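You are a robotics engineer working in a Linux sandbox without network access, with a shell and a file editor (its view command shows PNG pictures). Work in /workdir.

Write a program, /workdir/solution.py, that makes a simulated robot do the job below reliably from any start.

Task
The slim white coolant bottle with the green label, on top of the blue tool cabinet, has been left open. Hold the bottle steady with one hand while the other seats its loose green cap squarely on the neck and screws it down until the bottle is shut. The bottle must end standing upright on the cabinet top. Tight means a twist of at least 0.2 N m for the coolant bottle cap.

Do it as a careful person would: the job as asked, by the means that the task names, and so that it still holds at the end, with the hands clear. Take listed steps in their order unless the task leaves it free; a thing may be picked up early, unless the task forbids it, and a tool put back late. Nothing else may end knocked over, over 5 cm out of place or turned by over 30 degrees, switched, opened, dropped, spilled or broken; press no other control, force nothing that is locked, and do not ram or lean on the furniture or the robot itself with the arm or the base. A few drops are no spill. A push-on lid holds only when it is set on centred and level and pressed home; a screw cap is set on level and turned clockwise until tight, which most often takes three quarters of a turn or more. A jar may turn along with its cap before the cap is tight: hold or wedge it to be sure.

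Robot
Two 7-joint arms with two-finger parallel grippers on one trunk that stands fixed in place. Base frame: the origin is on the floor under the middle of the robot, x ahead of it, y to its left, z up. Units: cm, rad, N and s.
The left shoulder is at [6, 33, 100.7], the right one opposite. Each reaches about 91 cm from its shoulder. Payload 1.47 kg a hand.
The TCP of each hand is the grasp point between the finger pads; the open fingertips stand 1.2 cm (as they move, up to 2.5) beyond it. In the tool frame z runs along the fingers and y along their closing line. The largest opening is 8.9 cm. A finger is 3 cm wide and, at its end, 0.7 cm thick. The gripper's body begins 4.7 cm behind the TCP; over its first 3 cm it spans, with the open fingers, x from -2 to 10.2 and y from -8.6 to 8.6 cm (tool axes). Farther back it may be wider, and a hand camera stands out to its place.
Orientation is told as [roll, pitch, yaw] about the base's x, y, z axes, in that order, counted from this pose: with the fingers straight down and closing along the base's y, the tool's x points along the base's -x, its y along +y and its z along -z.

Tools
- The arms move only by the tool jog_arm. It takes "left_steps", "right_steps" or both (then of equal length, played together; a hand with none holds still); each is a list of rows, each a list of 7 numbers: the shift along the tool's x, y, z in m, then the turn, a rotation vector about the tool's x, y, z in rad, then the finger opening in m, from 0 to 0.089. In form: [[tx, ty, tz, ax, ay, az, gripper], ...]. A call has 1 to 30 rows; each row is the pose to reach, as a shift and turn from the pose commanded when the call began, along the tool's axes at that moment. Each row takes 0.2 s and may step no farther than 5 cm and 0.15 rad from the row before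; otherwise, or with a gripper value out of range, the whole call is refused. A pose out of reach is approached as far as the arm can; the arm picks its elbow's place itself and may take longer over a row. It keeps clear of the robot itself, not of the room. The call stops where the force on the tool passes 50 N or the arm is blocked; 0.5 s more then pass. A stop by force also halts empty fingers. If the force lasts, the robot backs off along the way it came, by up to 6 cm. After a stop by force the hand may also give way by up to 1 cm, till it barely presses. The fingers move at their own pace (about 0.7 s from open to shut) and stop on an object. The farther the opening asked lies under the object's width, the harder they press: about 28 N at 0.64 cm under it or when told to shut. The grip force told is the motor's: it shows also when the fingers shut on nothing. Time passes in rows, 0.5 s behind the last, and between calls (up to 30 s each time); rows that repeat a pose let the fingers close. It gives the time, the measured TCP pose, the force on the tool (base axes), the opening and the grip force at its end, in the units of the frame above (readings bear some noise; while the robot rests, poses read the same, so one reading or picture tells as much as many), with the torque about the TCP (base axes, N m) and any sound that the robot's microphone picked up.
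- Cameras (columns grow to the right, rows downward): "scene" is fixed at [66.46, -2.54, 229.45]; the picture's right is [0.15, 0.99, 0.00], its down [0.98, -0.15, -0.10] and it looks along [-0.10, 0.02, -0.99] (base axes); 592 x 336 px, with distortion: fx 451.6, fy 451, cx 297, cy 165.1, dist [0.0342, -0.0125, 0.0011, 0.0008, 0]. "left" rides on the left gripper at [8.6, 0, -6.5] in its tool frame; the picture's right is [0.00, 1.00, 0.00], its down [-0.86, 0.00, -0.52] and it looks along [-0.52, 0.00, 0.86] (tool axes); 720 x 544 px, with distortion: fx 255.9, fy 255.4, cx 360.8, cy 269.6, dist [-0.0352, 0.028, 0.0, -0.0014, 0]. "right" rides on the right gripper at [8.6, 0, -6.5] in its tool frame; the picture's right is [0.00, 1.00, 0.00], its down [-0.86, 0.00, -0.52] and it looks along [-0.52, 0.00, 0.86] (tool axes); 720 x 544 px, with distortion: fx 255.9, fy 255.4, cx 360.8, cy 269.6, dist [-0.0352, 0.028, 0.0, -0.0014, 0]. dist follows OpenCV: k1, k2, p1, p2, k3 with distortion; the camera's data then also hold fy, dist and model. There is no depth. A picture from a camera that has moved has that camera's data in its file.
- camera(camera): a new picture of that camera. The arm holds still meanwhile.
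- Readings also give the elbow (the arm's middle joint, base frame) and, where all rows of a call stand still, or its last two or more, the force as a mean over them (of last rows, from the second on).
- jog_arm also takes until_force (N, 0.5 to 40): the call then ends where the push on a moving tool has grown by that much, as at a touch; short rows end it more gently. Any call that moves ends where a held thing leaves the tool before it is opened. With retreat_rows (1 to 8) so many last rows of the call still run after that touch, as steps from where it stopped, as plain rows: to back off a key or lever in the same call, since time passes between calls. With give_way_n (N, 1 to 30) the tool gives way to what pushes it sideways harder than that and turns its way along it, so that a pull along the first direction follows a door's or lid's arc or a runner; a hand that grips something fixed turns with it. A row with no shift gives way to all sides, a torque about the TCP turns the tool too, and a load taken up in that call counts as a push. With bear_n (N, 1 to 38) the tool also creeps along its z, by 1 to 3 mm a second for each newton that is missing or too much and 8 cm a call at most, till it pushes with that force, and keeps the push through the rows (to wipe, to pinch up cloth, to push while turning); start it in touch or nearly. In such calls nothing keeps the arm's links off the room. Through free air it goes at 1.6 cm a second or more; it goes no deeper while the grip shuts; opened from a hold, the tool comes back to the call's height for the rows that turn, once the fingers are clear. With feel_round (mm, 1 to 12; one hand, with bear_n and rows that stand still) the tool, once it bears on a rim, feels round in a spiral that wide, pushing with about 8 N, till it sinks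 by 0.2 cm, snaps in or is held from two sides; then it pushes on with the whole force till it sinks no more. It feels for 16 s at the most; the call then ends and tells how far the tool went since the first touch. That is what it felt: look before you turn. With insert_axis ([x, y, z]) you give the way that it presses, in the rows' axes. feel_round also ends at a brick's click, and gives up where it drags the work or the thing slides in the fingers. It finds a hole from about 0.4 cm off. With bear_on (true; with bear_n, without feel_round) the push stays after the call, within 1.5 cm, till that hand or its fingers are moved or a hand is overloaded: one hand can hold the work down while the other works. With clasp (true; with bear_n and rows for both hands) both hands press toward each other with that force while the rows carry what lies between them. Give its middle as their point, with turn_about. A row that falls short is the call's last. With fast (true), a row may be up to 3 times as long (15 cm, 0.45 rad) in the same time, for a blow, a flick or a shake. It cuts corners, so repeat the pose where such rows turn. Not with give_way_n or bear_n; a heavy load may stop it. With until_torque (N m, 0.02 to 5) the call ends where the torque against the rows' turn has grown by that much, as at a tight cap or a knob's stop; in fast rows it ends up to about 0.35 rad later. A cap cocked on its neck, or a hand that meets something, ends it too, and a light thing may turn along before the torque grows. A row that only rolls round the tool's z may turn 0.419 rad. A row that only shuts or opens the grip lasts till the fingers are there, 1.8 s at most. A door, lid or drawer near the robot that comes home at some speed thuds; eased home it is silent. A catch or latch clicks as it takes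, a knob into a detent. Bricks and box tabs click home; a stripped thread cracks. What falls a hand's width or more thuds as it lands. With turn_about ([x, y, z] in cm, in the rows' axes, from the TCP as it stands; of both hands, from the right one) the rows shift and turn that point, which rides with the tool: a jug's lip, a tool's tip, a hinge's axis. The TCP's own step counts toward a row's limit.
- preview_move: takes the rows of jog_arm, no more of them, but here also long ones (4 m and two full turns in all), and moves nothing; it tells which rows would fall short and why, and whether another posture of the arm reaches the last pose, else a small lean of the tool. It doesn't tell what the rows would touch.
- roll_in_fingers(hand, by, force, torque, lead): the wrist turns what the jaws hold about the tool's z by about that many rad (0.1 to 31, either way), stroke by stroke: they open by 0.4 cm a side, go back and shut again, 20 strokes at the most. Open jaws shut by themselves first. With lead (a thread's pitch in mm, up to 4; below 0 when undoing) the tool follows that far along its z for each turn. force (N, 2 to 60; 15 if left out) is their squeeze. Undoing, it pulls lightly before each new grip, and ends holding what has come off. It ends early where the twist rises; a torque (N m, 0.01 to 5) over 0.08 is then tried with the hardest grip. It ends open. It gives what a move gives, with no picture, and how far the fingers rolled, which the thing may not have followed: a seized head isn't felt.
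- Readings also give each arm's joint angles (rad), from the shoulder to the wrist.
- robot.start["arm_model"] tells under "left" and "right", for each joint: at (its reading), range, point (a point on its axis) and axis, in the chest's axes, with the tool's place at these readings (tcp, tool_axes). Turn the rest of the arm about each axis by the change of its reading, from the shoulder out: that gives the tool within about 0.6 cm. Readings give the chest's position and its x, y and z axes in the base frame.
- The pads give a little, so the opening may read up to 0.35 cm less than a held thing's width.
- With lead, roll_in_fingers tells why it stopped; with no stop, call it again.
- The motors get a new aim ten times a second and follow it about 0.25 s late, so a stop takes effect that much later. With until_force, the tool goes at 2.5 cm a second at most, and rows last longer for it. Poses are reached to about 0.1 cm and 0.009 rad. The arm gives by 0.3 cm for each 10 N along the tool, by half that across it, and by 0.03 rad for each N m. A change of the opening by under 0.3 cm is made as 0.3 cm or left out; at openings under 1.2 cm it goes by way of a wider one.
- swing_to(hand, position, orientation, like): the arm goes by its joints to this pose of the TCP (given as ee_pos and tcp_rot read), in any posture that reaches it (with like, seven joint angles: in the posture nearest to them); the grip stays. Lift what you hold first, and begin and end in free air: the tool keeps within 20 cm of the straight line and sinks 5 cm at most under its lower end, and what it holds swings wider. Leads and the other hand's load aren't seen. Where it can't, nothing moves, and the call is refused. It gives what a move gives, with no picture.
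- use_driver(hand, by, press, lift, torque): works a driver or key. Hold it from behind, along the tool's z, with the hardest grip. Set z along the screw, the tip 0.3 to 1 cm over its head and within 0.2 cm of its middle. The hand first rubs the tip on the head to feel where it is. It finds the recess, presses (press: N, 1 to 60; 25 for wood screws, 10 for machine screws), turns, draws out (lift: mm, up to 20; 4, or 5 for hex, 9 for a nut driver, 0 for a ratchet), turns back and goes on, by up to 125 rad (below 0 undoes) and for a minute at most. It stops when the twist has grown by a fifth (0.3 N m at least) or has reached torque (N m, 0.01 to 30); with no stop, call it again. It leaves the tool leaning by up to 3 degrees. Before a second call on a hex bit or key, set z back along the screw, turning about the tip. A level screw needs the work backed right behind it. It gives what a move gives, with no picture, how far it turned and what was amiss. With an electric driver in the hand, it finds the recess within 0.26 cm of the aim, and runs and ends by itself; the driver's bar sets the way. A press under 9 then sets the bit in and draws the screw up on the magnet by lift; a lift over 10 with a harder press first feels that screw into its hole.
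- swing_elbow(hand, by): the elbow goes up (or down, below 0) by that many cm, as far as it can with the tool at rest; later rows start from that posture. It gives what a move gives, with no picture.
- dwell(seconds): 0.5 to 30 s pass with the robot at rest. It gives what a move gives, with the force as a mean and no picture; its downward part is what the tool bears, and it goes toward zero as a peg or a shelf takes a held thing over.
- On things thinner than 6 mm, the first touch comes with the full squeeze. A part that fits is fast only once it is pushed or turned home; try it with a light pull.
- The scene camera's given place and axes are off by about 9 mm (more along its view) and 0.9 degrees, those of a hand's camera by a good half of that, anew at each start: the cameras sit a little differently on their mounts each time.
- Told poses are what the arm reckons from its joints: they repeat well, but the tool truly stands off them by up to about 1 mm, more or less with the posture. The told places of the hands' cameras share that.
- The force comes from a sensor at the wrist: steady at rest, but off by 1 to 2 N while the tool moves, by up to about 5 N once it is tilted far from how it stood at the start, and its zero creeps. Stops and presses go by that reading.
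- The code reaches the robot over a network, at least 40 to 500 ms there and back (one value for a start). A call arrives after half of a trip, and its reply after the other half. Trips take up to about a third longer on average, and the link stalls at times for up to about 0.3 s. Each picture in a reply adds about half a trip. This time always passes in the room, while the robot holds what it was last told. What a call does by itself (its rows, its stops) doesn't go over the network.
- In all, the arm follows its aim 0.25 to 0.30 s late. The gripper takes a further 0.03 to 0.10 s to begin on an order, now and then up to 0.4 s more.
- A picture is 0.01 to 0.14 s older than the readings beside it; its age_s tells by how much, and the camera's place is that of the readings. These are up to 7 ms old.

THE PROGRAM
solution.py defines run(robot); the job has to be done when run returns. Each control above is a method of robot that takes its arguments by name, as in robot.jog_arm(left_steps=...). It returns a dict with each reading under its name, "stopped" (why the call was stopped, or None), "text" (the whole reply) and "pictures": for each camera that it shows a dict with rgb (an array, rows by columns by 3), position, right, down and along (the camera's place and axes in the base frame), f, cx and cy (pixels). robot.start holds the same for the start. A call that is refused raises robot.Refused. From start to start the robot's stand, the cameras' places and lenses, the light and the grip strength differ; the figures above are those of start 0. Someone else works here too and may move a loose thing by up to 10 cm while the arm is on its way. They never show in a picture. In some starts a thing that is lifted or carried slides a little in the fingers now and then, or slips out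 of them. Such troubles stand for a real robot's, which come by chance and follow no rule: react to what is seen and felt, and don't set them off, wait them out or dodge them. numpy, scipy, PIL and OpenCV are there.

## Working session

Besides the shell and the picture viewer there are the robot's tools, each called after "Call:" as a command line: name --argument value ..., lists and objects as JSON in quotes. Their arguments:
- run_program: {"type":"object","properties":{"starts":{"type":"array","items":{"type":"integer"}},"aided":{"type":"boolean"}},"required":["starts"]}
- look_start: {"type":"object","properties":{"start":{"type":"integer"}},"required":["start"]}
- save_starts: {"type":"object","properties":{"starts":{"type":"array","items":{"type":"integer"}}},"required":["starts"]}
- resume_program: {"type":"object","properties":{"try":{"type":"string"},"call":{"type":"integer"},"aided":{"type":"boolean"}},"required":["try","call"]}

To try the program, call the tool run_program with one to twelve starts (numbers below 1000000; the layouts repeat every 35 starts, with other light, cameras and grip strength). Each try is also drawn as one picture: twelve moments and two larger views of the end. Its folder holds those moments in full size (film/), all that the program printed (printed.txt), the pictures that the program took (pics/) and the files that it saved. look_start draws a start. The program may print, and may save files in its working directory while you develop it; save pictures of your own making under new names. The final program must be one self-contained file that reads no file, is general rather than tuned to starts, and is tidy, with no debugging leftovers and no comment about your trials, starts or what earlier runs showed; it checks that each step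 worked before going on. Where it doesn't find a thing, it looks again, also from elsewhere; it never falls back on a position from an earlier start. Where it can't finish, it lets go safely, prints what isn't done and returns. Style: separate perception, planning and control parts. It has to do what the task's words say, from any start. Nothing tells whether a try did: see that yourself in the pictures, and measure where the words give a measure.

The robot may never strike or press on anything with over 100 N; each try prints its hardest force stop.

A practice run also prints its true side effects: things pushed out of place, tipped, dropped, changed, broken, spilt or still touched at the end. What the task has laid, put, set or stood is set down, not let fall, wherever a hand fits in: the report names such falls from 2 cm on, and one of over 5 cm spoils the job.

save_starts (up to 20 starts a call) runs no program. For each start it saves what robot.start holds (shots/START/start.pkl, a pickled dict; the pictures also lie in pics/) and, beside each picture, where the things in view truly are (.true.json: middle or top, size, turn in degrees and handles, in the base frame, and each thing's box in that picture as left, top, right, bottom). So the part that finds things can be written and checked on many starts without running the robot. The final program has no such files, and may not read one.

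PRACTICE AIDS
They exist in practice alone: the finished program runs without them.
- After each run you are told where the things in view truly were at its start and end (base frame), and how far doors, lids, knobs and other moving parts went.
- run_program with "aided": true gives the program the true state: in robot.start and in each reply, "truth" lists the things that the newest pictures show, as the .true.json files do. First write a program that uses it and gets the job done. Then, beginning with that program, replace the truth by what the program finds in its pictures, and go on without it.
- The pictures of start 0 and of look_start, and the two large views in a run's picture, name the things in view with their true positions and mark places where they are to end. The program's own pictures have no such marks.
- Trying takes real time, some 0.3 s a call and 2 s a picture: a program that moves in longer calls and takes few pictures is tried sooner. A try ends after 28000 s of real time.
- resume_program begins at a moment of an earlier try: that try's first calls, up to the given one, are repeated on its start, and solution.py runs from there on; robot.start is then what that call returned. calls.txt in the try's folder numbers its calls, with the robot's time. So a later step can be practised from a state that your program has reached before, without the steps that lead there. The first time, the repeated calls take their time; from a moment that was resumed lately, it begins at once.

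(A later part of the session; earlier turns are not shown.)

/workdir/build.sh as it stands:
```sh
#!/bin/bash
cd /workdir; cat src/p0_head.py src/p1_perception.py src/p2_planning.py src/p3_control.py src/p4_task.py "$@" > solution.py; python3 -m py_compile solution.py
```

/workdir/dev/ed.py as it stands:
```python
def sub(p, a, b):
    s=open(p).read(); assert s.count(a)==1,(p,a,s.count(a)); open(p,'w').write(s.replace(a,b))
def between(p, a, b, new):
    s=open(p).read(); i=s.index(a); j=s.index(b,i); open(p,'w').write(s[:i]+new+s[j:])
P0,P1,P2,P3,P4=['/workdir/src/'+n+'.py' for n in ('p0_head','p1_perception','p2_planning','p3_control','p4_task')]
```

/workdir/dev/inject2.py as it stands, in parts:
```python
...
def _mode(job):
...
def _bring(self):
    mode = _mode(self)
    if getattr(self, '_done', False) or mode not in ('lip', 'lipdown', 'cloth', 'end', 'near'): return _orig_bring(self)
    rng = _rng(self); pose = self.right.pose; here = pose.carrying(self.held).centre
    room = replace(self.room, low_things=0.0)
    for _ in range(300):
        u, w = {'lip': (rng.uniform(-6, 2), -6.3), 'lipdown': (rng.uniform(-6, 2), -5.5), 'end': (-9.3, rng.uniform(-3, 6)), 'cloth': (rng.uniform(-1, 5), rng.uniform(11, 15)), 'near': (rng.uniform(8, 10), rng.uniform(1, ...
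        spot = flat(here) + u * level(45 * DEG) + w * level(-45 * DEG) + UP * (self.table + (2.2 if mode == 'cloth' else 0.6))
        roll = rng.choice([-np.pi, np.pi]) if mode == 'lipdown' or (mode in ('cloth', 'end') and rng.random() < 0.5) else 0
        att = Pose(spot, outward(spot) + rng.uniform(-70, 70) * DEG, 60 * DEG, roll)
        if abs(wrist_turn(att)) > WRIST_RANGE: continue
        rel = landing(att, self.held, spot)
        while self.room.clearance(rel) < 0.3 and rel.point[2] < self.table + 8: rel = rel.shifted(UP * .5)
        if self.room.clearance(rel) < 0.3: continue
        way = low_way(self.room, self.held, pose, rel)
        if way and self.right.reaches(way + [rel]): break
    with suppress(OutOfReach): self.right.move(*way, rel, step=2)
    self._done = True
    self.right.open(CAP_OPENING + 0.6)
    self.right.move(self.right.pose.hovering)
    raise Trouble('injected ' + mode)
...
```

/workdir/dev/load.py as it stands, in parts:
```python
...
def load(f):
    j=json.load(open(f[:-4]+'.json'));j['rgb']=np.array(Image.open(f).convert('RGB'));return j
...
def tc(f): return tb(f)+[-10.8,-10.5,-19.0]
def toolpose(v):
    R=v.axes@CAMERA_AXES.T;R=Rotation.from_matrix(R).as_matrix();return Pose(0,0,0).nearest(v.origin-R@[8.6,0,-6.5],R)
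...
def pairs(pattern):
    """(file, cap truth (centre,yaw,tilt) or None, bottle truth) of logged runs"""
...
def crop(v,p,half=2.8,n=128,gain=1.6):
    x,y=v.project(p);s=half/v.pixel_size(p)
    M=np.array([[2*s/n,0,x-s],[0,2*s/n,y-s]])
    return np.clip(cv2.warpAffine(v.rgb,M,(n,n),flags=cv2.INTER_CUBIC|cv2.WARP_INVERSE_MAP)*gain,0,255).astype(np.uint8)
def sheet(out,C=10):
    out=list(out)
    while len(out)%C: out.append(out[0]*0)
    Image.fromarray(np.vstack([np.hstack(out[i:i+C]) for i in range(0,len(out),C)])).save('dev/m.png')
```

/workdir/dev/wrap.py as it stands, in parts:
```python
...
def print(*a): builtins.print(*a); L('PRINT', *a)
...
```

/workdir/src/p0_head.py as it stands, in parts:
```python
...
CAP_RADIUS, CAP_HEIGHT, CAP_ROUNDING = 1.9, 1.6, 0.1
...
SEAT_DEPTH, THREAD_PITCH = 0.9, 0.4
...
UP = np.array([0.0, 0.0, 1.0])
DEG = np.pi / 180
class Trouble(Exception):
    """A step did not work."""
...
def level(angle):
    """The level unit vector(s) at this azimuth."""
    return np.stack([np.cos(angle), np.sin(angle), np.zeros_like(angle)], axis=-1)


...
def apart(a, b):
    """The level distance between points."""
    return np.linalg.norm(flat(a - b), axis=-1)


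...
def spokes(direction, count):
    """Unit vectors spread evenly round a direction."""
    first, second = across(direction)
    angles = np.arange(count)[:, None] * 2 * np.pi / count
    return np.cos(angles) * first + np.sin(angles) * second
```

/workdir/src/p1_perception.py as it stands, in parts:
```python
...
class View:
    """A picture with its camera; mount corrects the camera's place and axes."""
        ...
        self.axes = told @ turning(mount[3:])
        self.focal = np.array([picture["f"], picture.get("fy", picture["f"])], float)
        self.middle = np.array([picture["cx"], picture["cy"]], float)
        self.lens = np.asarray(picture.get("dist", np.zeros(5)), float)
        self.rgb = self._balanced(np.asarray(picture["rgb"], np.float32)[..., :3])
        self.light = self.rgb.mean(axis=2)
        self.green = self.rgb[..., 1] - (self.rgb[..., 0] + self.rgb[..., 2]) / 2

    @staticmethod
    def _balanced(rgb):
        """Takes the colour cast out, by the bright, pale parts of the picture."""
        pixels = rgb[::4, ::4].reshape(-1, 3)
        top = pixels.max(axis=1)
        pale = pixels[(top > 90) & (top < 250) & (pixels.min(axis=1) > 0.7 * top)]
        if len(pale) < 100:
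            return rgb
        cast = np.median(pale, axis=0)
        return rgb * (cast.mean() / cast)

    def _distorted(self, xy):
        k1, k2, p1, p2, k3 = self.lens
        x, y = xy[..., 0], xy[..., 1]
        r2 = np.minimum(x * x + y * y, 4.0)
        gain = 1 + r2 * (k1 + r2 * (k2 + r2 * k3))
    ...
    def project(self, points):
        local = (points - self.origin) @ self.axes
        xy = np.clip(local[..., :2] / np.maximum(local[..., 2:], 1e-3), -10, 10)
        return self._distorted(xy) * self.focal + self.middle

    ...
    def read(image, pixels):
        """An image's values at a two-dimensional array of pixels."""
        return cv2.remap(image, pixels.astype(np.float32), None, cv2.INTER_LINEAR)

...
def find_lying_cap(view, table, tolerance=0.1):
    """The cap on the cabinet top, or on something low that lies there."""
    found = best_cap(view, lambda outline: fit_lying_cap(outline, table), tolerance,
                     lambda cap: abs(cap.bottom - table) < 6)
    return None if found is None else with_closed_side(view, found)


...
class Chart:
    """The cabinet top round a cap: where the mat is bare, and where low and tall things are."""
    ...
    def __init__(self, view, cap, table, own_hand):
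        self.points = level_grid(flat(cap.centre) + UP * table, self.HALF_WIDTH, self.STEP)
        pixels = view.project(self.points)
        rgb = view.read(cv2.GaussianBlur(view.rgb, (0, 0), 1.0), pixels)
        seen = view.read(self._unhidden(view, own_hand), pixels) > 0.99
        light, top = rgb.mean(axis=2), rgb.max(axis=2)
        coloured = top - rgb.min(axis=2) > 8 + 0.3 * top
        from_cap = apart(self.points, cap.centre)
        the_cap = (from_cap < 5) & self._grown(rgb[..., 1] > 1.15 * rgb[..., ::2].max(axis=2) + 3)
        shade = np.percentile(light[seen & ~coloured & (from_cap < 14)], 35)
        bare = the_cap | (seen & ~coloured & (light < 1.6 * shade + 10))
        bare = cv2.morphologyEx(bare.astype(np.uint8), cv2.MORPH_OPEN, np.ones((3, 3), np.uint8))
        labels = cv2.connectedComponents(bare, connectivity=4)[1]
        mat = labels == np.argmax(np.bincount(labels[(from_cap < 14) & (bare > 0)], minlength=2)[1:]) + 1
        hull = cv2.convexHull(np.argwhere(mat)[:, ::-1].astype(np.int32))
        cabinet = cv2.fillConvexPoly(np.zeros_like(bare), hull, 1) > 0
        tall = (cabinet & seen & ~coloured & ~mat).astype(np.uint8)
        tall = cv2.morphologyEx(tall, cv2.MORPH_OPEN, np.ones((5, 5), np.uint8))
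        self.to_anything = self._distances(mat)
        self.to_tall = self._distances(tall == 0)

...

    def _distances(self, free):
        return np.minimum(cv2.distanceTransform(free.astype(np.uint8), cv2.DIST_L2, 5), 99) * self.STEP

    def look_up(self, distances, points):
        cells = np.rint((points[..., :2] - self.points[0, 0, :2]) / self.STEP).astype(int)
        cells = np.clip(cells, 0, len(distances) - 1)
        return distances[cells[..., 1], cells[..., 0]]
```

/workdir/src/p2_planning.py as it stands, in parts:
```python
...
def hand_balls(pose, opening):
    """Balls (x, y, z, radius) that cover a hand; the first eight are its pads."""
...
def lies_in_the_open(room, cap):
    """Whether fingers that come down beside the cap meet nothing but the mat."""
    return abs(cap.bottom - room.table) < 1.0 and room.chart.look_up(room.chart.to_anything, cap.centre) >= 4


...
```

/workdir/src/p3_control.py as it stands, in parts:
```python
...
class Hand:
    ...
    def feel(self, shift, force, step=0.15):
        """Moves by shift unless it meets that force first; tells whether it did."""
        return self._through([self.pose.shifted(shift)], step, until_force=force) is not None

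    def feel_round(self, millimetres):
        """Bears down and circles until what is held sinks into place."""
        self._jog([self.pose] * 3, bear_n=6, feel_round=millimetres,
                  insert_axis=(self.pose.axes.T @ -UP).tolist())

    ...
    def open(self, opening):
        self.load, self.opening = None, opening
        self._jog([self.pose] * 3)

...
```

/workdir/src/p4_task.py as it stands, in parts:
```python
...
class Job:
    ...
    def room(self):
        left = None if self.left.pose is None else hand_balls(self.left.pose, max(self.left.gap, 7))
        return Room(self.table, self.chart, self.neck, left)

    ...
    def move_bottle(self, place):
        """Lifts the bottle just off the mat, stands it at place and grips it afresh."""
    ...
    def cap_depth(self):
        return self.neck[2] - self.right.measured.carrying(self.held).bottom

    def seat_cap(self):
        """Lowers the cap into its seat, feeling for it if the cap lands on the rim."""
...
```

```bash
cd /workdir && python3 - <<'E'
exec(open('dev/ed.py').read())
sub(P2,"    return abs(cap.bottom - room.table) < 1.0 and room.chart.look_up(room.chart.to_anything, cap.centre) >= 4\n","    return room.chart.look_up(room.chart.to_anything, cap.centre) >= 4\n")
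E
cat > dev/t13.py <<'E'
exec(open('dev/load.py').read())
out=[];res=[]
for f,c,b in pairs('02[0-9]_start*'):
    if not c or 'right' not in f or c[0][2]>97 or c[2]>5: continue
    v=View(load(f));p=toolpose(v)
    if abs(p.lean-50*DEG)>0.05 or p.point[2]<120: continue
    cap=find_lying_cap(v,96.2)
    if cap is None: continue
    ch=Chart(v,cap,96.2,hand_balls(p,8.9))
    d=ch.look_up(ch.to_anything,cap.centre)
    nat=apart(c[0],tc(f))
    res.append((round(float(d),1),round(float(nat),1),f[5:]))
    if d<5: out.append(crop(v,cap.centre,8,128))
res.sort()
for r in res[:30]: print(r)
print(len(res), np.percentile([r[0] for r in res if r[1]<0.5],[0,5,50,100]))
if out: sheet(out)
E
python3 dev/t13.py
```

```text
(2.7, 7.3, '022_start33/pics/045_right.png')
(2.7, 11.8, '023_start47/pics/050_right.png')
(2.7, 11.8, '023_start47/pics/052_right.png')
(2.7, 11.8, '023_start47/pics/057_right.png')
(2.7, 11.8, '023_start47/pics/068_right.png')
(2.8, 11.8, '023_start47/pics/082_right.png')
(2.8, 22.6, '023_start55/pics/083_right.png')
(2.8, 22.6, '023_start55/pics/109_right.png')
(2.9, 7.9, '021_start28/pics/061_right.png')
(3.2, 22.6, '023_start55/pics/081_right.png')
(3.2, 22.6, '023_start55/pics/114_right.png')
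(3.2, 22.6, '023_start55/pics/116_right.png')
(3.2, 22.6, '023_start55/pics/118_right.png')
(3.2, 22.6, '023_start55/pics/120_right.png')
(3.2, 22.6, '023_start55/pics/123_right.png')
(3.2, 22.6, '023_start55/pics/125_right.png')
(3.2, 22.6, '023_start55/pics/127_right.png')
(3.2, 22.6, '023_start55/pics/129_right.png')
(3.3, 7.9, '021_start28/pics/053_right.png')
(3.8, 8.0, '023_start45/pics/058_right.png')
(4.0, 8.0, '023_start45/pics/056_right.png')
(4.0, 8.0, '023_start45/pics/063_right.png')
(4.0, 11.8, '021_start26/pics/065_right.png')
(4.3, 9.1, '022_start37/pics/046_right.png')
(4.3, 11.8, '021_start26/pics/059_right.png')
(4.4, 9.1, '022_start37/pics/043_right.png')
(4.4, 9.1, '022_start37/pics/051_right.png')
(5.1, 9.2, '023_start53/pics/046_right.png')
(5.1, 9.2, '023_start53/pics/048_right.png')
(5.3, 6.6, '020_start19/pics/111_right.png')
125 [8.8 8.8 8.8 9.1]
```

```bash
cd /workdir && python3 - <<'E'
exec(open('dev/ed.py').read())
sub(P1,'''        the_cap = (from_cap < 5) & self._grown(rgb[..., 1] > 1.15 * rgb[..., ::2].max(axis=2) + 3)
''','''        the_cap = view.read(self._silhouette(view, cap), pixels) > 0
''')
between(P1,'''    @staticmethod
    def _grown(mask):''','''    def _distances''','''    @staticmethod
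    def _silhouette(view, cap, margin=0.4):
        edges = [cap.centre + side * cap.axis * (CAP_HEIGHT / 2 + margin)
                 + spokes(cap.axis, 24) * (CAP_RADIUS + margin) for side in (-1, 1)]
        hull = cv2.convexHull(np.rint(view.project(np.concatenate(edges))).astype(np.int32))
        return cv2.fillConvexPoly(np.zeros_like(view.light), hull, 1)

''')
E
python3 dev/t13.py | tail -22
```

```text
(3.2, 7.9, '021_start28/pics/061_right.png')
(3.2, 22.6, '023_start55/pics/114_right.png')
(3.2, 22.6, '023_start55/pics/116_right.png')
(3.2, 22.6, '023_start55/pics/118_right.png')
(3.2, 22.6, '023_start55/pics/120_right.png')
(3.2, 22.6, '023_start55/pics/123_right.png')
(3.2, 22.6, '023_start55/pics/125_right.png')
(3.2, 22.6, '023_start55/pics/127_right.png')
(3.2, 22.6, '023_start55/pics/129_right.png')
(3.6, 7.9, '021_start28/pics/053_right.png')
(3.8, 8.0, '023_start45/pics/058_right.png')
(4.0, 8.0, '023_start45/pics/056_right.png')
(4.0, 8.0, '023_start45/pics/063_right.png')
(4.0, 11.8, '021_start26/pics/065_right.png')
(4.3, 9.1, '022_start37/pics/046_right.png')
(4.3, 11.8, '021_start26/pics/059_right.png')
(4.4, 9.1, '022_start37/pics/043_right.png')
(4.4, 9.1, '022_start37/pics/051_right.png')
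(5.1, 9.2, '023_start53/pics/046_right.png')
(5.1, 9.2, '023_start53/pics/048_right.png')
(5.3, 6.6, '020_start19/pics/111_right.png')
125 [8.8 8.8 8.8 9.1]
```

```bash
cd /workdir && sed -e "s/^MODES = .*/MODES = ['aside', 'nearer', 'bycloth', 'cloth']/" -e "s/mode not in ('lip', 'lipdown', 'cloth', 'end', 'near')/mode not in ('nearer', 'bycloth', 'cloth')/" -e "s/'near': (rng/'nearer': (rng.uniform(11.5, 13), rng.uniform(5, 6)), 'bycloth': (rng.uniform(0, 7), rng.uniform(7.5, 8.5)), 'near': (rng/" dev/inject2.py > dev/inject3.py && cat >> dev/inject3.py <<'E'
_orig_prepare = Job.prepare
def _prepare(self, cap):
    r = _orig_prepare(self, cap)
    if _mode(self) == 'aside' and not getattr(self, '_done', False) and self.left.load is not None:
        self._done = True
        self.move_bottle(self.neck + 5 * level(-100 * DEG))
        raise Trouble('injected aside')
    return r
Job.prepare = _prepare
E
./build.sh dev/wrap.py dev/inject3.py && echo ok
```

```text
ok
```

Call:
run_program --starts '[40,44,41,49,42,46,51]' --aided true

```text
start 40: the program ran to its end; ended at 140 s after 87 calls; force stops 0; side effects: none; picture: runs/024_start40/film.png
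truly, at the start (base frame, cm): coolant bottle middle [74.4, 7.6, 105.9], turned 135.0 degrees
truly, at the end (base frame, cm): coolant bottle middle [74.4, 7.4, 105.9], turned 132.0 degrees; coolant bottle cap middle [74.4, 7.4, 115.4], turned -148.0 degrees; measuring jug middle [83.4, 11.3, 103.2], turned -125.0 degrees; top tool cabinet drawer middle [81.5, 10.4, 86.3], slid to 0.0 (shut 0.0, open 37.5); folded cleaning cloth middle [80.3, -13.8, 97.0], turned 135.0 degrees; second tool cabinet drawer middle [81.5, 10.4, 75.5], slid to 0.0 (shut 0.0, open 37.5); mixing paddle middle [92.3, -18.7, 96.6], turned -135.0 degrees; lid middle [106.1, 11.3, 122.0], turned -155.0 degrees
truly, parts that move: top tool cabinet drawer slides from 0 (shut) to 375 (open) mm: 0 at the start, 0 to 0 on the way, 0 at the end; second tool cabinet drawer slides from 0 (shut) to 375 (open) mm: 0 at the start, 0 to 0 on the way, 0 at the end; third tool cabinet drawer slides from 0 (shut) to 375 (open) mm: 0 at the start, 0 to 0 on the way, 0 at the end
Setback: injected aside.
The bottle is shut: 0.75 turns, twist 0.40 N m.

start 44: the program ran to its end; ended at 157 s after 91 calls; force stops 0; side effects: none; picture: runs/024_start44/film.png
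truly, at the start (base frame, cm): coolant bottle middle [70.9, 4.1, 105.9], turned 135.0 degrees; coolant bottle cap middle [60.1, -6.4, 96.8], turned 135.0 degrees
truly, at the end (base frame, cm): coolant bottle middle [70.8, 4.1, 105.9], turned 126.0 degrees; coolant bottle cap middle [70.8, 4.1, 115.4], turned -152.0 degrees; measuring jug middle [79.9, 7.8, 103.2], turned -125.0 degrees; top tool cabinet drawer middle [78.0, 6.9, 86.3], slid to 0.0 (shut 0.0, open 37.5); folded cleaning cloth middle [76.7, -17.3, 97.0], turned 135.0 degrees; second tool cabinet drawer middle [78.0, 6.9, 75.5], slid to 0.0 (shut 0.0, open 37.5); mixing paddle middle [88.7, -22.3, 96.6], turned -135.0 degrees; lid middle [102.5, 7.8, 122.0], turned -155.0 degrees
truly, parts that move: top tool cabinet drawer slides from 0 (shut) to 375 (open) mm: 0 at the start, 0 to 0 on the way, 0 at the end; second tool cabinet drawer slides from 0 (shut) to 375 (open) mm: 0 at the start, 0 to 0 on the way, 0 at the end; third tool cabinet drawer slides from 0 (shut) to 375 (open) mm: 0 at the start, 0 to 0 on the way, 0 at the end
Setback: injected aside.
The bottle is shut: 0.75 turns, twist 0.33 N m.

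start 41: the program ran to its end; ended at 207 s after 117 calls; force stops 0; side effects: none; picture: runs/024_start41/film.png
truly, at the start (base frame, cm): coolant bottle middle [70.9, 4.1, 105.9], turned 135.0 degrees; coolant bottle cap middle [60.1, -6.4, 96.8], turned 135.0 degrees
truly, at the end (base frame, cm): coolant bottle middle [70.9, 3.9, 105.9], turned 128.0 degrees; coolant bottle cap middle [70.9, 3.9, 115.4], turned -101.0 degrees; measuring jug middle [79.9, 7.8, 103.2], turned -125.0 degrees; top tool cabinet drawer middle [78.0, 6.9, 86.3], slid to 0.0 (shut 0.0, open 37.5); folded cleaning cloth middle [76.7, -17.3, 97.0], turned 135.0 degrees; second tool cabinet drawer middle [78.0, 6.9, 75.5], slid to 0.0 (shut 0.0, open 37.5); mixing paddle middle [88.7, -22.3, 96.6], turned -135.0 degrees; lid middle [102.5, 7.8, 122.0], turned -155.0 degrees
truly, parts that move: top tool cabinet drawer slides from 0 (shut) to 375 (open) mm: 0 at the start, 0 to 0 on the way, 0 at the end; second tool cabinet drawer slides from 0 (shut) to 375 (open) mm: 0 at the start, 0 to 0 on the way, 0 at the end; third tool cabinet drawer slides from 0 (shut) to 375 (open) mm: 0 at the start, 0 to 0 on the way, 0 at the end
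Setback: injected nearer.
The bottle is shut: 0.75 turns, twist 0.36 N m.

start 49: the program ran to its end; ended at 171 s after 118 calls; force stops 0; side effects: none; picture: runs/024_start49/film.png
truly, at the start (base frame, cm): coolant bottle middle [74.4, 7.6, 105.9], turned 135.0 degrees; coolant bottle cap middle [63.6, -2.8, 96.8], turned 135.0 degrees
truly, at the end (base frame, cm): coolant bottle middle [73.9, 7.6, 105.9], turned 130.0 degrees; coolant bottle cap middle [73.9, 7.6, 115.4], turned -80.0 degrees; measuring jug middle [83.4, 11.3, 103.2], turned -125.0 degrees; top tool cabinet drawer middle [81.5, 10.4, 86.3], slid to 0.0 (shut 0.0, open 37.5); folded cleaning cloth middle [80.3, -13.8, 97.0], turned 135.0 degrees; second tool cabinet drawer middle [81.5, 10.4, 75.5], slid to 0.0 (shut 0.0, open 37.5); mixing paddle middle [92.3, -18.7, 96.6], turned -135.0 degrees; lid middle [106.1, 11.3, 122.0], turned -155.0 degrees
truly, parts that move: top tool cabinet drawer slides from 0 (shut) to 375 (open) mm: 0 at the start, 0 to 0 on the way, 0 at the end; second tool cabinet drawer slides from 0 (shut) to 375 (open) mm: 0 at the start, 0 to 0 on the way, 0 at the end; third tool cabinet drawer slides from 0 (shut) to 375 (open) mm: 0 at the start, 0 to 0 on the way, 0 at the end
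Setback: the right hand fell short.
The bottle is shut: 0.74 turns, twist 0.38 N m.

start 42: the program ran to its end; ended at 162 s after 105 calls; force stops 0; side effects: none; picture: runs/024_start42/film.png
truly, at the start (base frame, cm): coolant bottle middle [78.0, 11.2, 105.9], turned 135.0 degrees
truly, at the end (base frame, cm): coolant bottle middle [76.1, 9.8, 105.9], turned 131.0 degrees; coolant bottle cap middle [76.1, 9.8, 115.4], turned -133.0 degrees; measuring jug middle [87.0, 14.8, 103.2], turned -125.0 degrees; top tool cabinet drawer middle [85.0, 14.0, 86.3], slid to 0.0 (shut 0.0, open 37.5); folded cleaning cloth middle [83.8, -10.3, 97.0], turned 135.0 degrees; second tool cabinet drawer middle [85.0, 14.0, 75.5], slid to 0.0 (shut 0.0, open 37.5); mixing paddle middle [95.8, -15.2, 96.6], turned -135.0 degrees
truly, parts that move: top tool cabinet drawer slides from 0 (shut) to 375 (open) mm: 0 at the start, 0 to 0 on the way, 0 at the end; second tool cabinet drawer slides from 0 (shut) to 375 (open) mm: 0 at the start, 0 to 0 on the way, 0 at the end; third tool cabinet drawer slides from 0 (shut) to 375 (open) mm: 0 at the start, 0 to 0 on the way, 0 at the end
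Setback: injected bycloth.
The bottle is shut: 0.74 turns, twist 0.36 N m.

start 46: the program ran to its end; ended at 140 s after 99 calls; force stops 0; side effects: none; picture: runs/024_start46/film.png
truly, at the start (base frame, cm): coolant bottle middle [74.4, 7.6, 105.9], turned 135.0 degrees
truly, at the end (base frame, cm): coolant bottle middle [74.4, 7.5, 105.9], turned 133.0 degrees; coolant bottle cap middle [74.4, 7.5, 115.4], turned -138.0 degrees; measuring jug middle [83.4, 11.3, 103.2], turned -125.0 degrees; top tool cabinet drawer middle [81.5, 10.4, 86.3], slid to 0.0 (shut 0.0, open 37.5); folded cleaning cloth middle [80.4, -13.9, 97.0], turned 135.0 degrees; second tool cabinet drawer middle [81.5, 10.4, 75.5], slid to 0.0 (shut 0.0, open 37.5); mixing paddle middle [92.3, -18.7, 96.6], turned -135.0 degrees; lid middle [106.1, 11.3, 122.0], turned -155.0 degrees
truly, parts that move: top tool cabinet drawer slides from 0 (shut) to 375 (open) mm: 0 at the start, 0 to 0 on the way, 0 at the end; second tool cabinet drawer slides from 0 (shut) to 375 (open) mm: 0 at the start, 0 to 0 on the way, 0 at the end; third tool cabinet drawer slides from 0 (shut) to 375 (open) mm: 0 at the start, 0 to 0 on the way, 0 at the end
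Setback: injected bycloth.
The bottle is shut: 0.76 turns, twist 0.33 N m.

start 51: the program ran to its end; ended at 259 s after 152 calls; force stops 0; side effects: none; picture: runs/024_start51/film.png
truly, at the start (base frame, cm): coolant bottle middle [78.0, 11.2, 105.9], turned 135.0 degrees
truly, at the end (base frame, cm): coolant bottle middle [75.9, 9.8, 105.9], turned 135.0 degrees; coolant bottle cap middle [75.9, 9.8, 115.4], turned -106.0 degrees; measuring jug middle [87.0, 14.8, 103.2], turned -125.0 degrees; top tool cabinet drawer middle [85.0, 14.0, 86.3], slid to 0.0 (shut 0.0, open 37.5); folded cleaning cloth middle [83.8, -10.3, 97.0], turned 135.0 degrees; second tool cabinet drawer middle [85.0, 14.0, 75.5], slid to 0.0 (shut 0.0, open 37.5); mixing paddle middle [95.8, -15.2, 96.6], turned -135.0 degrees
truly, parts that move: top tool cabinet drawer slides from 0 (shut) to 375 (open) mm: 0 at the start, 0 to 0 on the way, 0 at the end; second tool cabinet drawer slides from 0 (shut) to 375 (open) mm: 0 at the start, 0 to 0 on the way, 0 at the end; third tool cabinet drawer slides from 0 (shut) to 375 (open) mm: 0 at the start, 0 to 0 on the way, 0 at the end
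Setback: injected cloth.
The bottle is shut: 0.75 turns, twist 0.35 N m.
```

```bash
cd /workdir && python3 dev/sum.py 024; grep -n "fell short" -B14 runs/024_start49/log.txt | sed -e 's/ q \[[^]]*\]//' | cut -c1-220; grep -n "fell short" -B8 runs/023_start45/log.txt | sed -e 's/ q \[[^]]*\]//' | cut -c1-220
```

```text
024_start40 ['139'] m0.06 MOVE <injected aside.> t-0.57 d0.85 MOVE <0.75 turns, twist 0.40 N m.>  0.01 -0.    1.  ]
024_start41 ['207'] m0.01 t-0.60 <injected nearer.> R:up  R:up t-0.00 d-0.01 FEEL d0.88 <0.75 turns, twist 0.36 N m.>  0.02 -0.01  1.  ]
024_start42 ['161'] m0.05 MOVE t-0.56 <injected bycloth.> R:up t0.13 d1.03 <0.74 turns, twist 0.36 N m.>  0.01 -0.    1.  ]
024_start44 ['157'] m0.06 MOVE <injected aside.> t-0.74 d-0.08 FEEL d0.84 MOVE <0.75 turns, twist 0.33 N m.> -0.02  0.01  1.  ]
024_start46 ['139'] m0.03 t-0.05 <injected bycloth.> R:up  t-0.03 d0.86 <0.76 turns, twist 0.33 N m.>  0.01 -0.01  1.  ]
024_start49 ['171'] m0.03 t0.31 <the right hand fell short.> R:up  R:up MOVE t-0.02 d1.15 MOVE <0.74 turns, twist 0.38 N m.> 0.   0.02 1.  ]) 0
024_start51 ['258'] m0.04 MOVE t-0.49 <injected cloth.> R:down R:down  R:edge t0.01 d1.07 <0.75 turns, twist 0.35 N m.>  0.   -0.01  1.  ]
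51-   #26 pic right ('bottle', [74.4, 7.5, 105.9], 134.0, 0) ('bottle cap', [63.6, -2.8, 96.8], 135.0, 0)
52-  = find_cap_near C([63.5  -2.84 96.55] [0. 0. 1.]) 0.0s
53-  = face_evenness 1.01 0.0s
54-   #27 [33] r n=2  [62.83, -3.4, 100.43] F [-0.1, -0.7, 0.5] M [0.01, 0.05, 0.05] gap 5.19   
55-   #28 [37] r n=30 {'until_force': 4} [62.86, -3.45, 98.49] F [-0.2, -0.6, 1.0] M [0.02, 0.01, 0.06] gap 5.19 stopped in row 17 (right hand): the force on the tool changed by as much as was asked; the  
56-   #29 [37] r n=1  [62.86, -3.47, 98.83] F [-0.2, -0.7, 0.3] M [0.02, 0.03, 0.05] gap 5.19   
57-   #30 [39] r n=3  [62.87, -3.47, 98.81] F [-0.2, -0.5, 0.5] M [-0.01, 0.05, 0.02] gap 3.77   
58-  = take_cap 0.31 0.1s
59->trim_heights  0.31
60-   #31 preview every row is in reach
61-   #32 [43] r n=12  [75.42, 0.62, 99.47] F [0.0, -0.3, 0.8] M [-0.09, 0.04, 0.01] gap 3.77   
62-   #33 [44] r n=3  [75.38, 0.71, 99.52] F [0.2, -0.5, 0.7] M [-0.05, 0.04, 0.03] gap 5.75   
63-   #34 [45] r n=2  [75.36, 0.87, 106.74] F [-1.1, 0.3, 3.3] M [-0.33, -0.02, -0.12] gap 5.75   
64-   #35 [47] r n=1  [75.53, 0.49, 104.21] F [0.0, -2.5, 1.5] M [0.01, 0.04, 0.06] gap 5.75   
65:PRINT Setback: the right hand fell short.
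66-   #38 [53] r n=3  [66.6, -0.14, 98.73] F [0.3, 0.2, 0.1] M [-0.06, 0.03, -0.01] gap 3.72   
67->trim_heights  0.05
68-mode near /workdir/runs/023_start45
69-   #39 preview every row is in reach
70-   #40 [56] r n=10  [74.8, 4.11, 99.22] F [0.2, -1.5, -0.1] M [-0.09, 0.05, 0.01] gap 3.72   
71-   #41 [58] r n=3  [74.77, 4.22, 99.33] F [0.4, 0.1, 0.0] M [-0.03, 0.03, 0.02] gap 5.85   
72-   #42 [59] r n=2  [74.75, 4.18, 104.18] F [0.0, -1.1, -16.7] M [-0.57, -0.27, 0.04] gap 5.77   
73-   #43 [60] r n=1  [74.76, 4.26, 104.54] F [0.0, -2.1, -22.1] M [-0.78, -0.37, 0.05] gap 5.77   
74:PRINT Setback: the right hand fell short.
```

```bash
cd /workdir && python3 dev/sum.py 020 | cut -c1-200; grep -h -B1 "feel_round" runs/02[0-4]_start*/log.txt | grep -v -e '^--' | grep feel_round | sed -e 's/ q \[[^]]*\]//' | cut -c1-260; for d in 024_start41 024_start44 023_start43; do grep -A9 "^>bring_cap" runs/$d/log.txt | tail -10 | sed -e 's/ q \[[^]]*\]//' | cut -c1-170; done
```

```text
020_start12 ['138'] m0.04 t0.78 <SLIP.> t-0.09 d0.83 <0.87 turns, twist 0.36 N m.> -0.05  0.04  1.  ]
020_start13 ['112'] m0.03 MOVE t-0.62 d0.94 <0.76 turns, twist 0.37 N m.>  0.02 -0.02  1.  ]
020_start14 ['134'] m0.05 t-0.09 d0.11 FEEL d1.07 <0.75 turns, twist 0.35 N m.>  0.02 -0.01  1.  ]
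020_start15 ['101'] m0.03 t0.28 d0.89 <0.75 turns, twist 0.34 N m.> -0.03  0.02  1.  ]
020_start16 ['140'] m0.04 MOVE t0.65 d0.94 <0.75 turns, twist 0.36 N m.> -0.02  0.03  1.  ]
020_start17 ['126'] m0.04 t0.42 d0.96 <0.76 turns, twist 0.38 N m.> -0.02  0.02  1.  ]
020_start18 ['544'] m0.04 <SLIP.> R:down R:edge  R:lean R:lean  <the cap is not where it was.> R:down  <the cap is not where it was.> R:down  R:edge R:down  R:edge R:down  R:edge R:down  <the cap is n
020_start19 ['396'] m0.06 MOVE d-0.72 FEEL d0.11 <the cap did not go down on the neck.> OFF <SLIP.> R:down R:down  <SLIP.> R:up  MOVE d-0.41 FEEL d0.81 <the right hand shut to 0.0 cm instead of 3.8 cm
020_start20 ['119'] m0.02 t0.07 <SLIP.> t0.02 d0.96 <0.75 turns, twist 0.41 N m.> -0.01  0.01  1.  ]
020_start21 ['102'] m0.04 t-0.41 d1.01 <0.74 turns, twist 0.34 N m.> 0.01 0.01 1.  ]) 0
020_start22 ['117'] m0.04 MOVE t0.02 d-0.01 FEEL d0.95 <0.75 turns, twist 0.35 N m.> -0.02  0.03  1.  ]
020_start23 ['110'] m0.01 t-0.20 d0.98 <0.75 turns, twist 0.37 N m.> -0.02  0.01  1.  ]
   #38 [74] r n=3 {'feel_round': 5} [73.5, 6.56, 117.6] F [5.1, -1.0, 5.5] M [-0.19, -0.33, 0.01] gap 3.72   [-0.26, -0.23, -0.01]
   #48 [72] r n=3 {'feel_round': 5} [75.76, 9.53, 116.95] F [-1.1, -1.4, 0.6] M [-0.08, 0.07, 0.02] gap 3.68 stopped in row 3 (right hand): it sank and bears again, or is held from two sides; the com  [-0.18, -0.64, -0.55]
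   #139 [216] r n=3 {'feel_round': 5} [74.89, 9.85, 116.28] F [-0.6, -1.3, 1.2] M [-0.03, 0.07, 0.05] gap 3.72 stopped in row 3 (right hand): it sank and bears again, or is held from two sides; the com  [-0.38, -0.56, -1.17]
   #46 [65] r n=3 {'feel_round': 5} [75.76, 9.48, 117.39] F [0.1, -1.2, 0.4] M [0.19, 0.09, 0.15] gap 3.67 stopped in row 3 (right hand): it sank and bears again, or is held from two sides; the com  [0.17, 0.04, -0.95]
   #83 [148] r n=3 {'feel_round': 5} [69.59, 3.14, 117.62] F [6.4, -4.7, 6.1] M [-0.2, -0.39, 0.05] gap 3.75   [-0.55, 0.07, 0.06]
   #152 [340] r n=3 {'feel_round': 5} [73.76, 5.89, 117.62] F [0.3, 6.5, 6.6] M [0.42, 0.05, -0.01] gap 3.72   [0.08, -0.77, 0.05]
   #72 [112] r n=3 {'feel_round': 5} [75.81, 9.41, 117.57] F [1.5, -0.1, -1.2] M [0.21, 0.01, 0.18] gap 3.69 stopped in row 3 (right hand): it sank and bears again, or is held from two sides; the com  [0.1, -0.02, -0.94]
   #79 [123] r n=3 {'feel_round': 5} [73.9, 6.82, 117.7] F [4.7, 2.5, 6.1] M [0.09, -0.2, 0.02] gap 3.72   [-0.32, -0.46, 0.01]
   #67 [112] r n=3 {'feel_round': 5} [73.76, 6.68, 117.56] F [-0.4, -0.1, 0.6] M [-0.14, 0.13, 0.03] gap 3.72 stopped in row 3 (right hand): it sank and bears again, or is held from two sides; the com  [0.16, 0.13, -0.93]
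   #82 [146] r n=3 {'feel_round': 5} [69.61, 3.37, 117.63] F [6.2, -1.6, 5.7] M [-0.21, -0.18, -0.02] gap 3.76   [-0.69, 0.02, 0.08]
   #49 [89] r n=3 {'feel_round': 5} [69.07, -2.02, 117.55] F [3.9, 2.7, 5.5] M [0.11, -0.13, -0.04] gap 3.71   [-0.24, -0.51, 0.03]
>bring_cap_over_neck 
   #76 [119] r n=14  [66.87, -1.03, 119.26] F [-0.5, 0.3, -0.2] M [-0.02, -0.05, -0.02] gap 3.72   
   #77 pic right ('bottle', [70.9, 4.0, 105.9], 134.0, 0) ('bottle cap', [67.3, -0.6, 117.3], 167.0, 0)
  = find_cap_near C([ 67.56  -0.39 116.69] [-0. -0.  1.]) 0.0s
  = find_neck [ 70.92   3.96 115.75] 0.0s
   #78 [123] r n=12 {'until_force': 4} [70.33, 3.37, 119.31] F [-0.5, 0.2, 0.0] M [-0.04, -0.04, -0.01] gap 3.72   
   #79 [124] r n=1  [70.21, 3.42, 119.33] F [-0.7, 0.3, -0.2] M [-0.02, -0.07, -0.03] gap 3.72   
   #80 [125] r n=1  [70.31, 3.36, 119.33] F [-0.5, 0.3, -0.2] M [-0.01, -0.06, -0.02] gap 3.72   
>seat_cap 
   #81 [128] r n=28 {'until_force': 4} [70.32, 3.34, 118.51] F [-0.1, 0.6, 1.1] M [-0.03, -0.05, -0.03] gap 3.72 stopped in row 13 (right hand): the force on the tool cha
>bring_cap_over_neck 
   #42 [62] r n=12  [65.72, -5.94, 119.28] F [0.0, 0.1, 0.1] M [-0.02, 0.0, -0.04] gap 3.71   
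   #43 pic right ('bottle', [70.0, -0.9, 105.9], 134.0, 0) ('bottle cap', [66.4, -5.3, 117.4], 120.0, 0)
  = find_cap_near C([ 66.43  -5.33 117.  ] [ 0.   -0.01  1.  ]) 0.1s
  = find_neck [ 70.03  -0.99 115.67] 0.0s
   #44 [65] r n=12 {'until_force': 4} [69.33, -1.46, 119.07] F [-0.3, 0.1, 0.0] M [-0.03, -0.02, -0.06] gap 3.71   
   #45 [66] r n=1  [69.3, -1.62, 119.18] F [-0.4, 0.1, 0.2] M [-0.04, -0.01, -0.07] gap 3.71   
   #46 [67] r n=1  [69.38, -1.52, 119.16] F [-0.3, 0.1, -0.1] M [-0.01, -0.04, -0.07] gap 3.71   
   #47 [67] r n=1  [69.3, -1.62, 119.25] F [-0.3, 0.2, 0.0] M [-0.02, -0.02, -0.07] gap 3.71   
>seat_cap 
>bring_cap_over_neck 
   #60 [95] r n=15  [70.38, 2.28, 119.29] F [-0.6, 0.0, 0.6] M [-0.09, 0.09, 0.04] gap 3.72   
   #61 pic right ('bottle', [74.4, 7.5, 105.9], 134.0, 0) ('bottle cap', [71.0, 3.1, 117.4], 77.0, 0)
  = find_cap_near C([ 70.99   3.05 117.16] [-0.    0.01  1.  ]) 0.0s
  = find_neck [ 74.28   7.34 115.87] 0.0s
   #62 [99] r n=11 {'until_force': 4} [73.61, 6.69, 119.5] F [-0.1, -0.2, 0.7] M [-0.09, 0.13, 0.1] gap 3.72   
   #63 [100] r n=1  [73.58, 6.58, 119.38] F [-0.1, 0.2, 0.6] M [-0.09, 0.12, 0.07] gap 3.72   
   #64 [101] r n=1  [73.77, 6.59, 119.37] F [-0.4, 0.0, 0.3] M [-0.05, 0.07, 0.06] gap 3.72   
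   #65 [102] r n=1  [73.77, 6.58, 119.4] F [-0.3, -0.2, 0.3] M [-0.05, 0.08, 0.09] gap 3.72   
>seat_cap 
```

```bash
cd /workdir && python3 - <<'E'
exec(open('dev/ed.py').read())
between(P4,'''    def seat_cap(self):''','''    def grip_cap_on_neck''','''    def seat_cap(self):
        """Lowers the cap into its seat; if it lands on the rim, presses a little harder, then feels round."""
        self.on_neck = True
        for force in (4, 7):
            if not self.right.feel(UP * (self.cap_depth() - SEAT_DEPTH - 1.0), force, step=0.1):
                raise Trouble("the cap did not meet the neck")
            if self.cap_depth() > 0.65 * SEAT_DEPTH:
                return
        self.right.feel_round(5)
        if self.cap_depth() < 0.55 * SEAT_DEPTH:
            raise Trouble("the cap did not go down on the neck")

''')
E
./build.sh dev/wrap.py && echo ok
```

```text
ok
```

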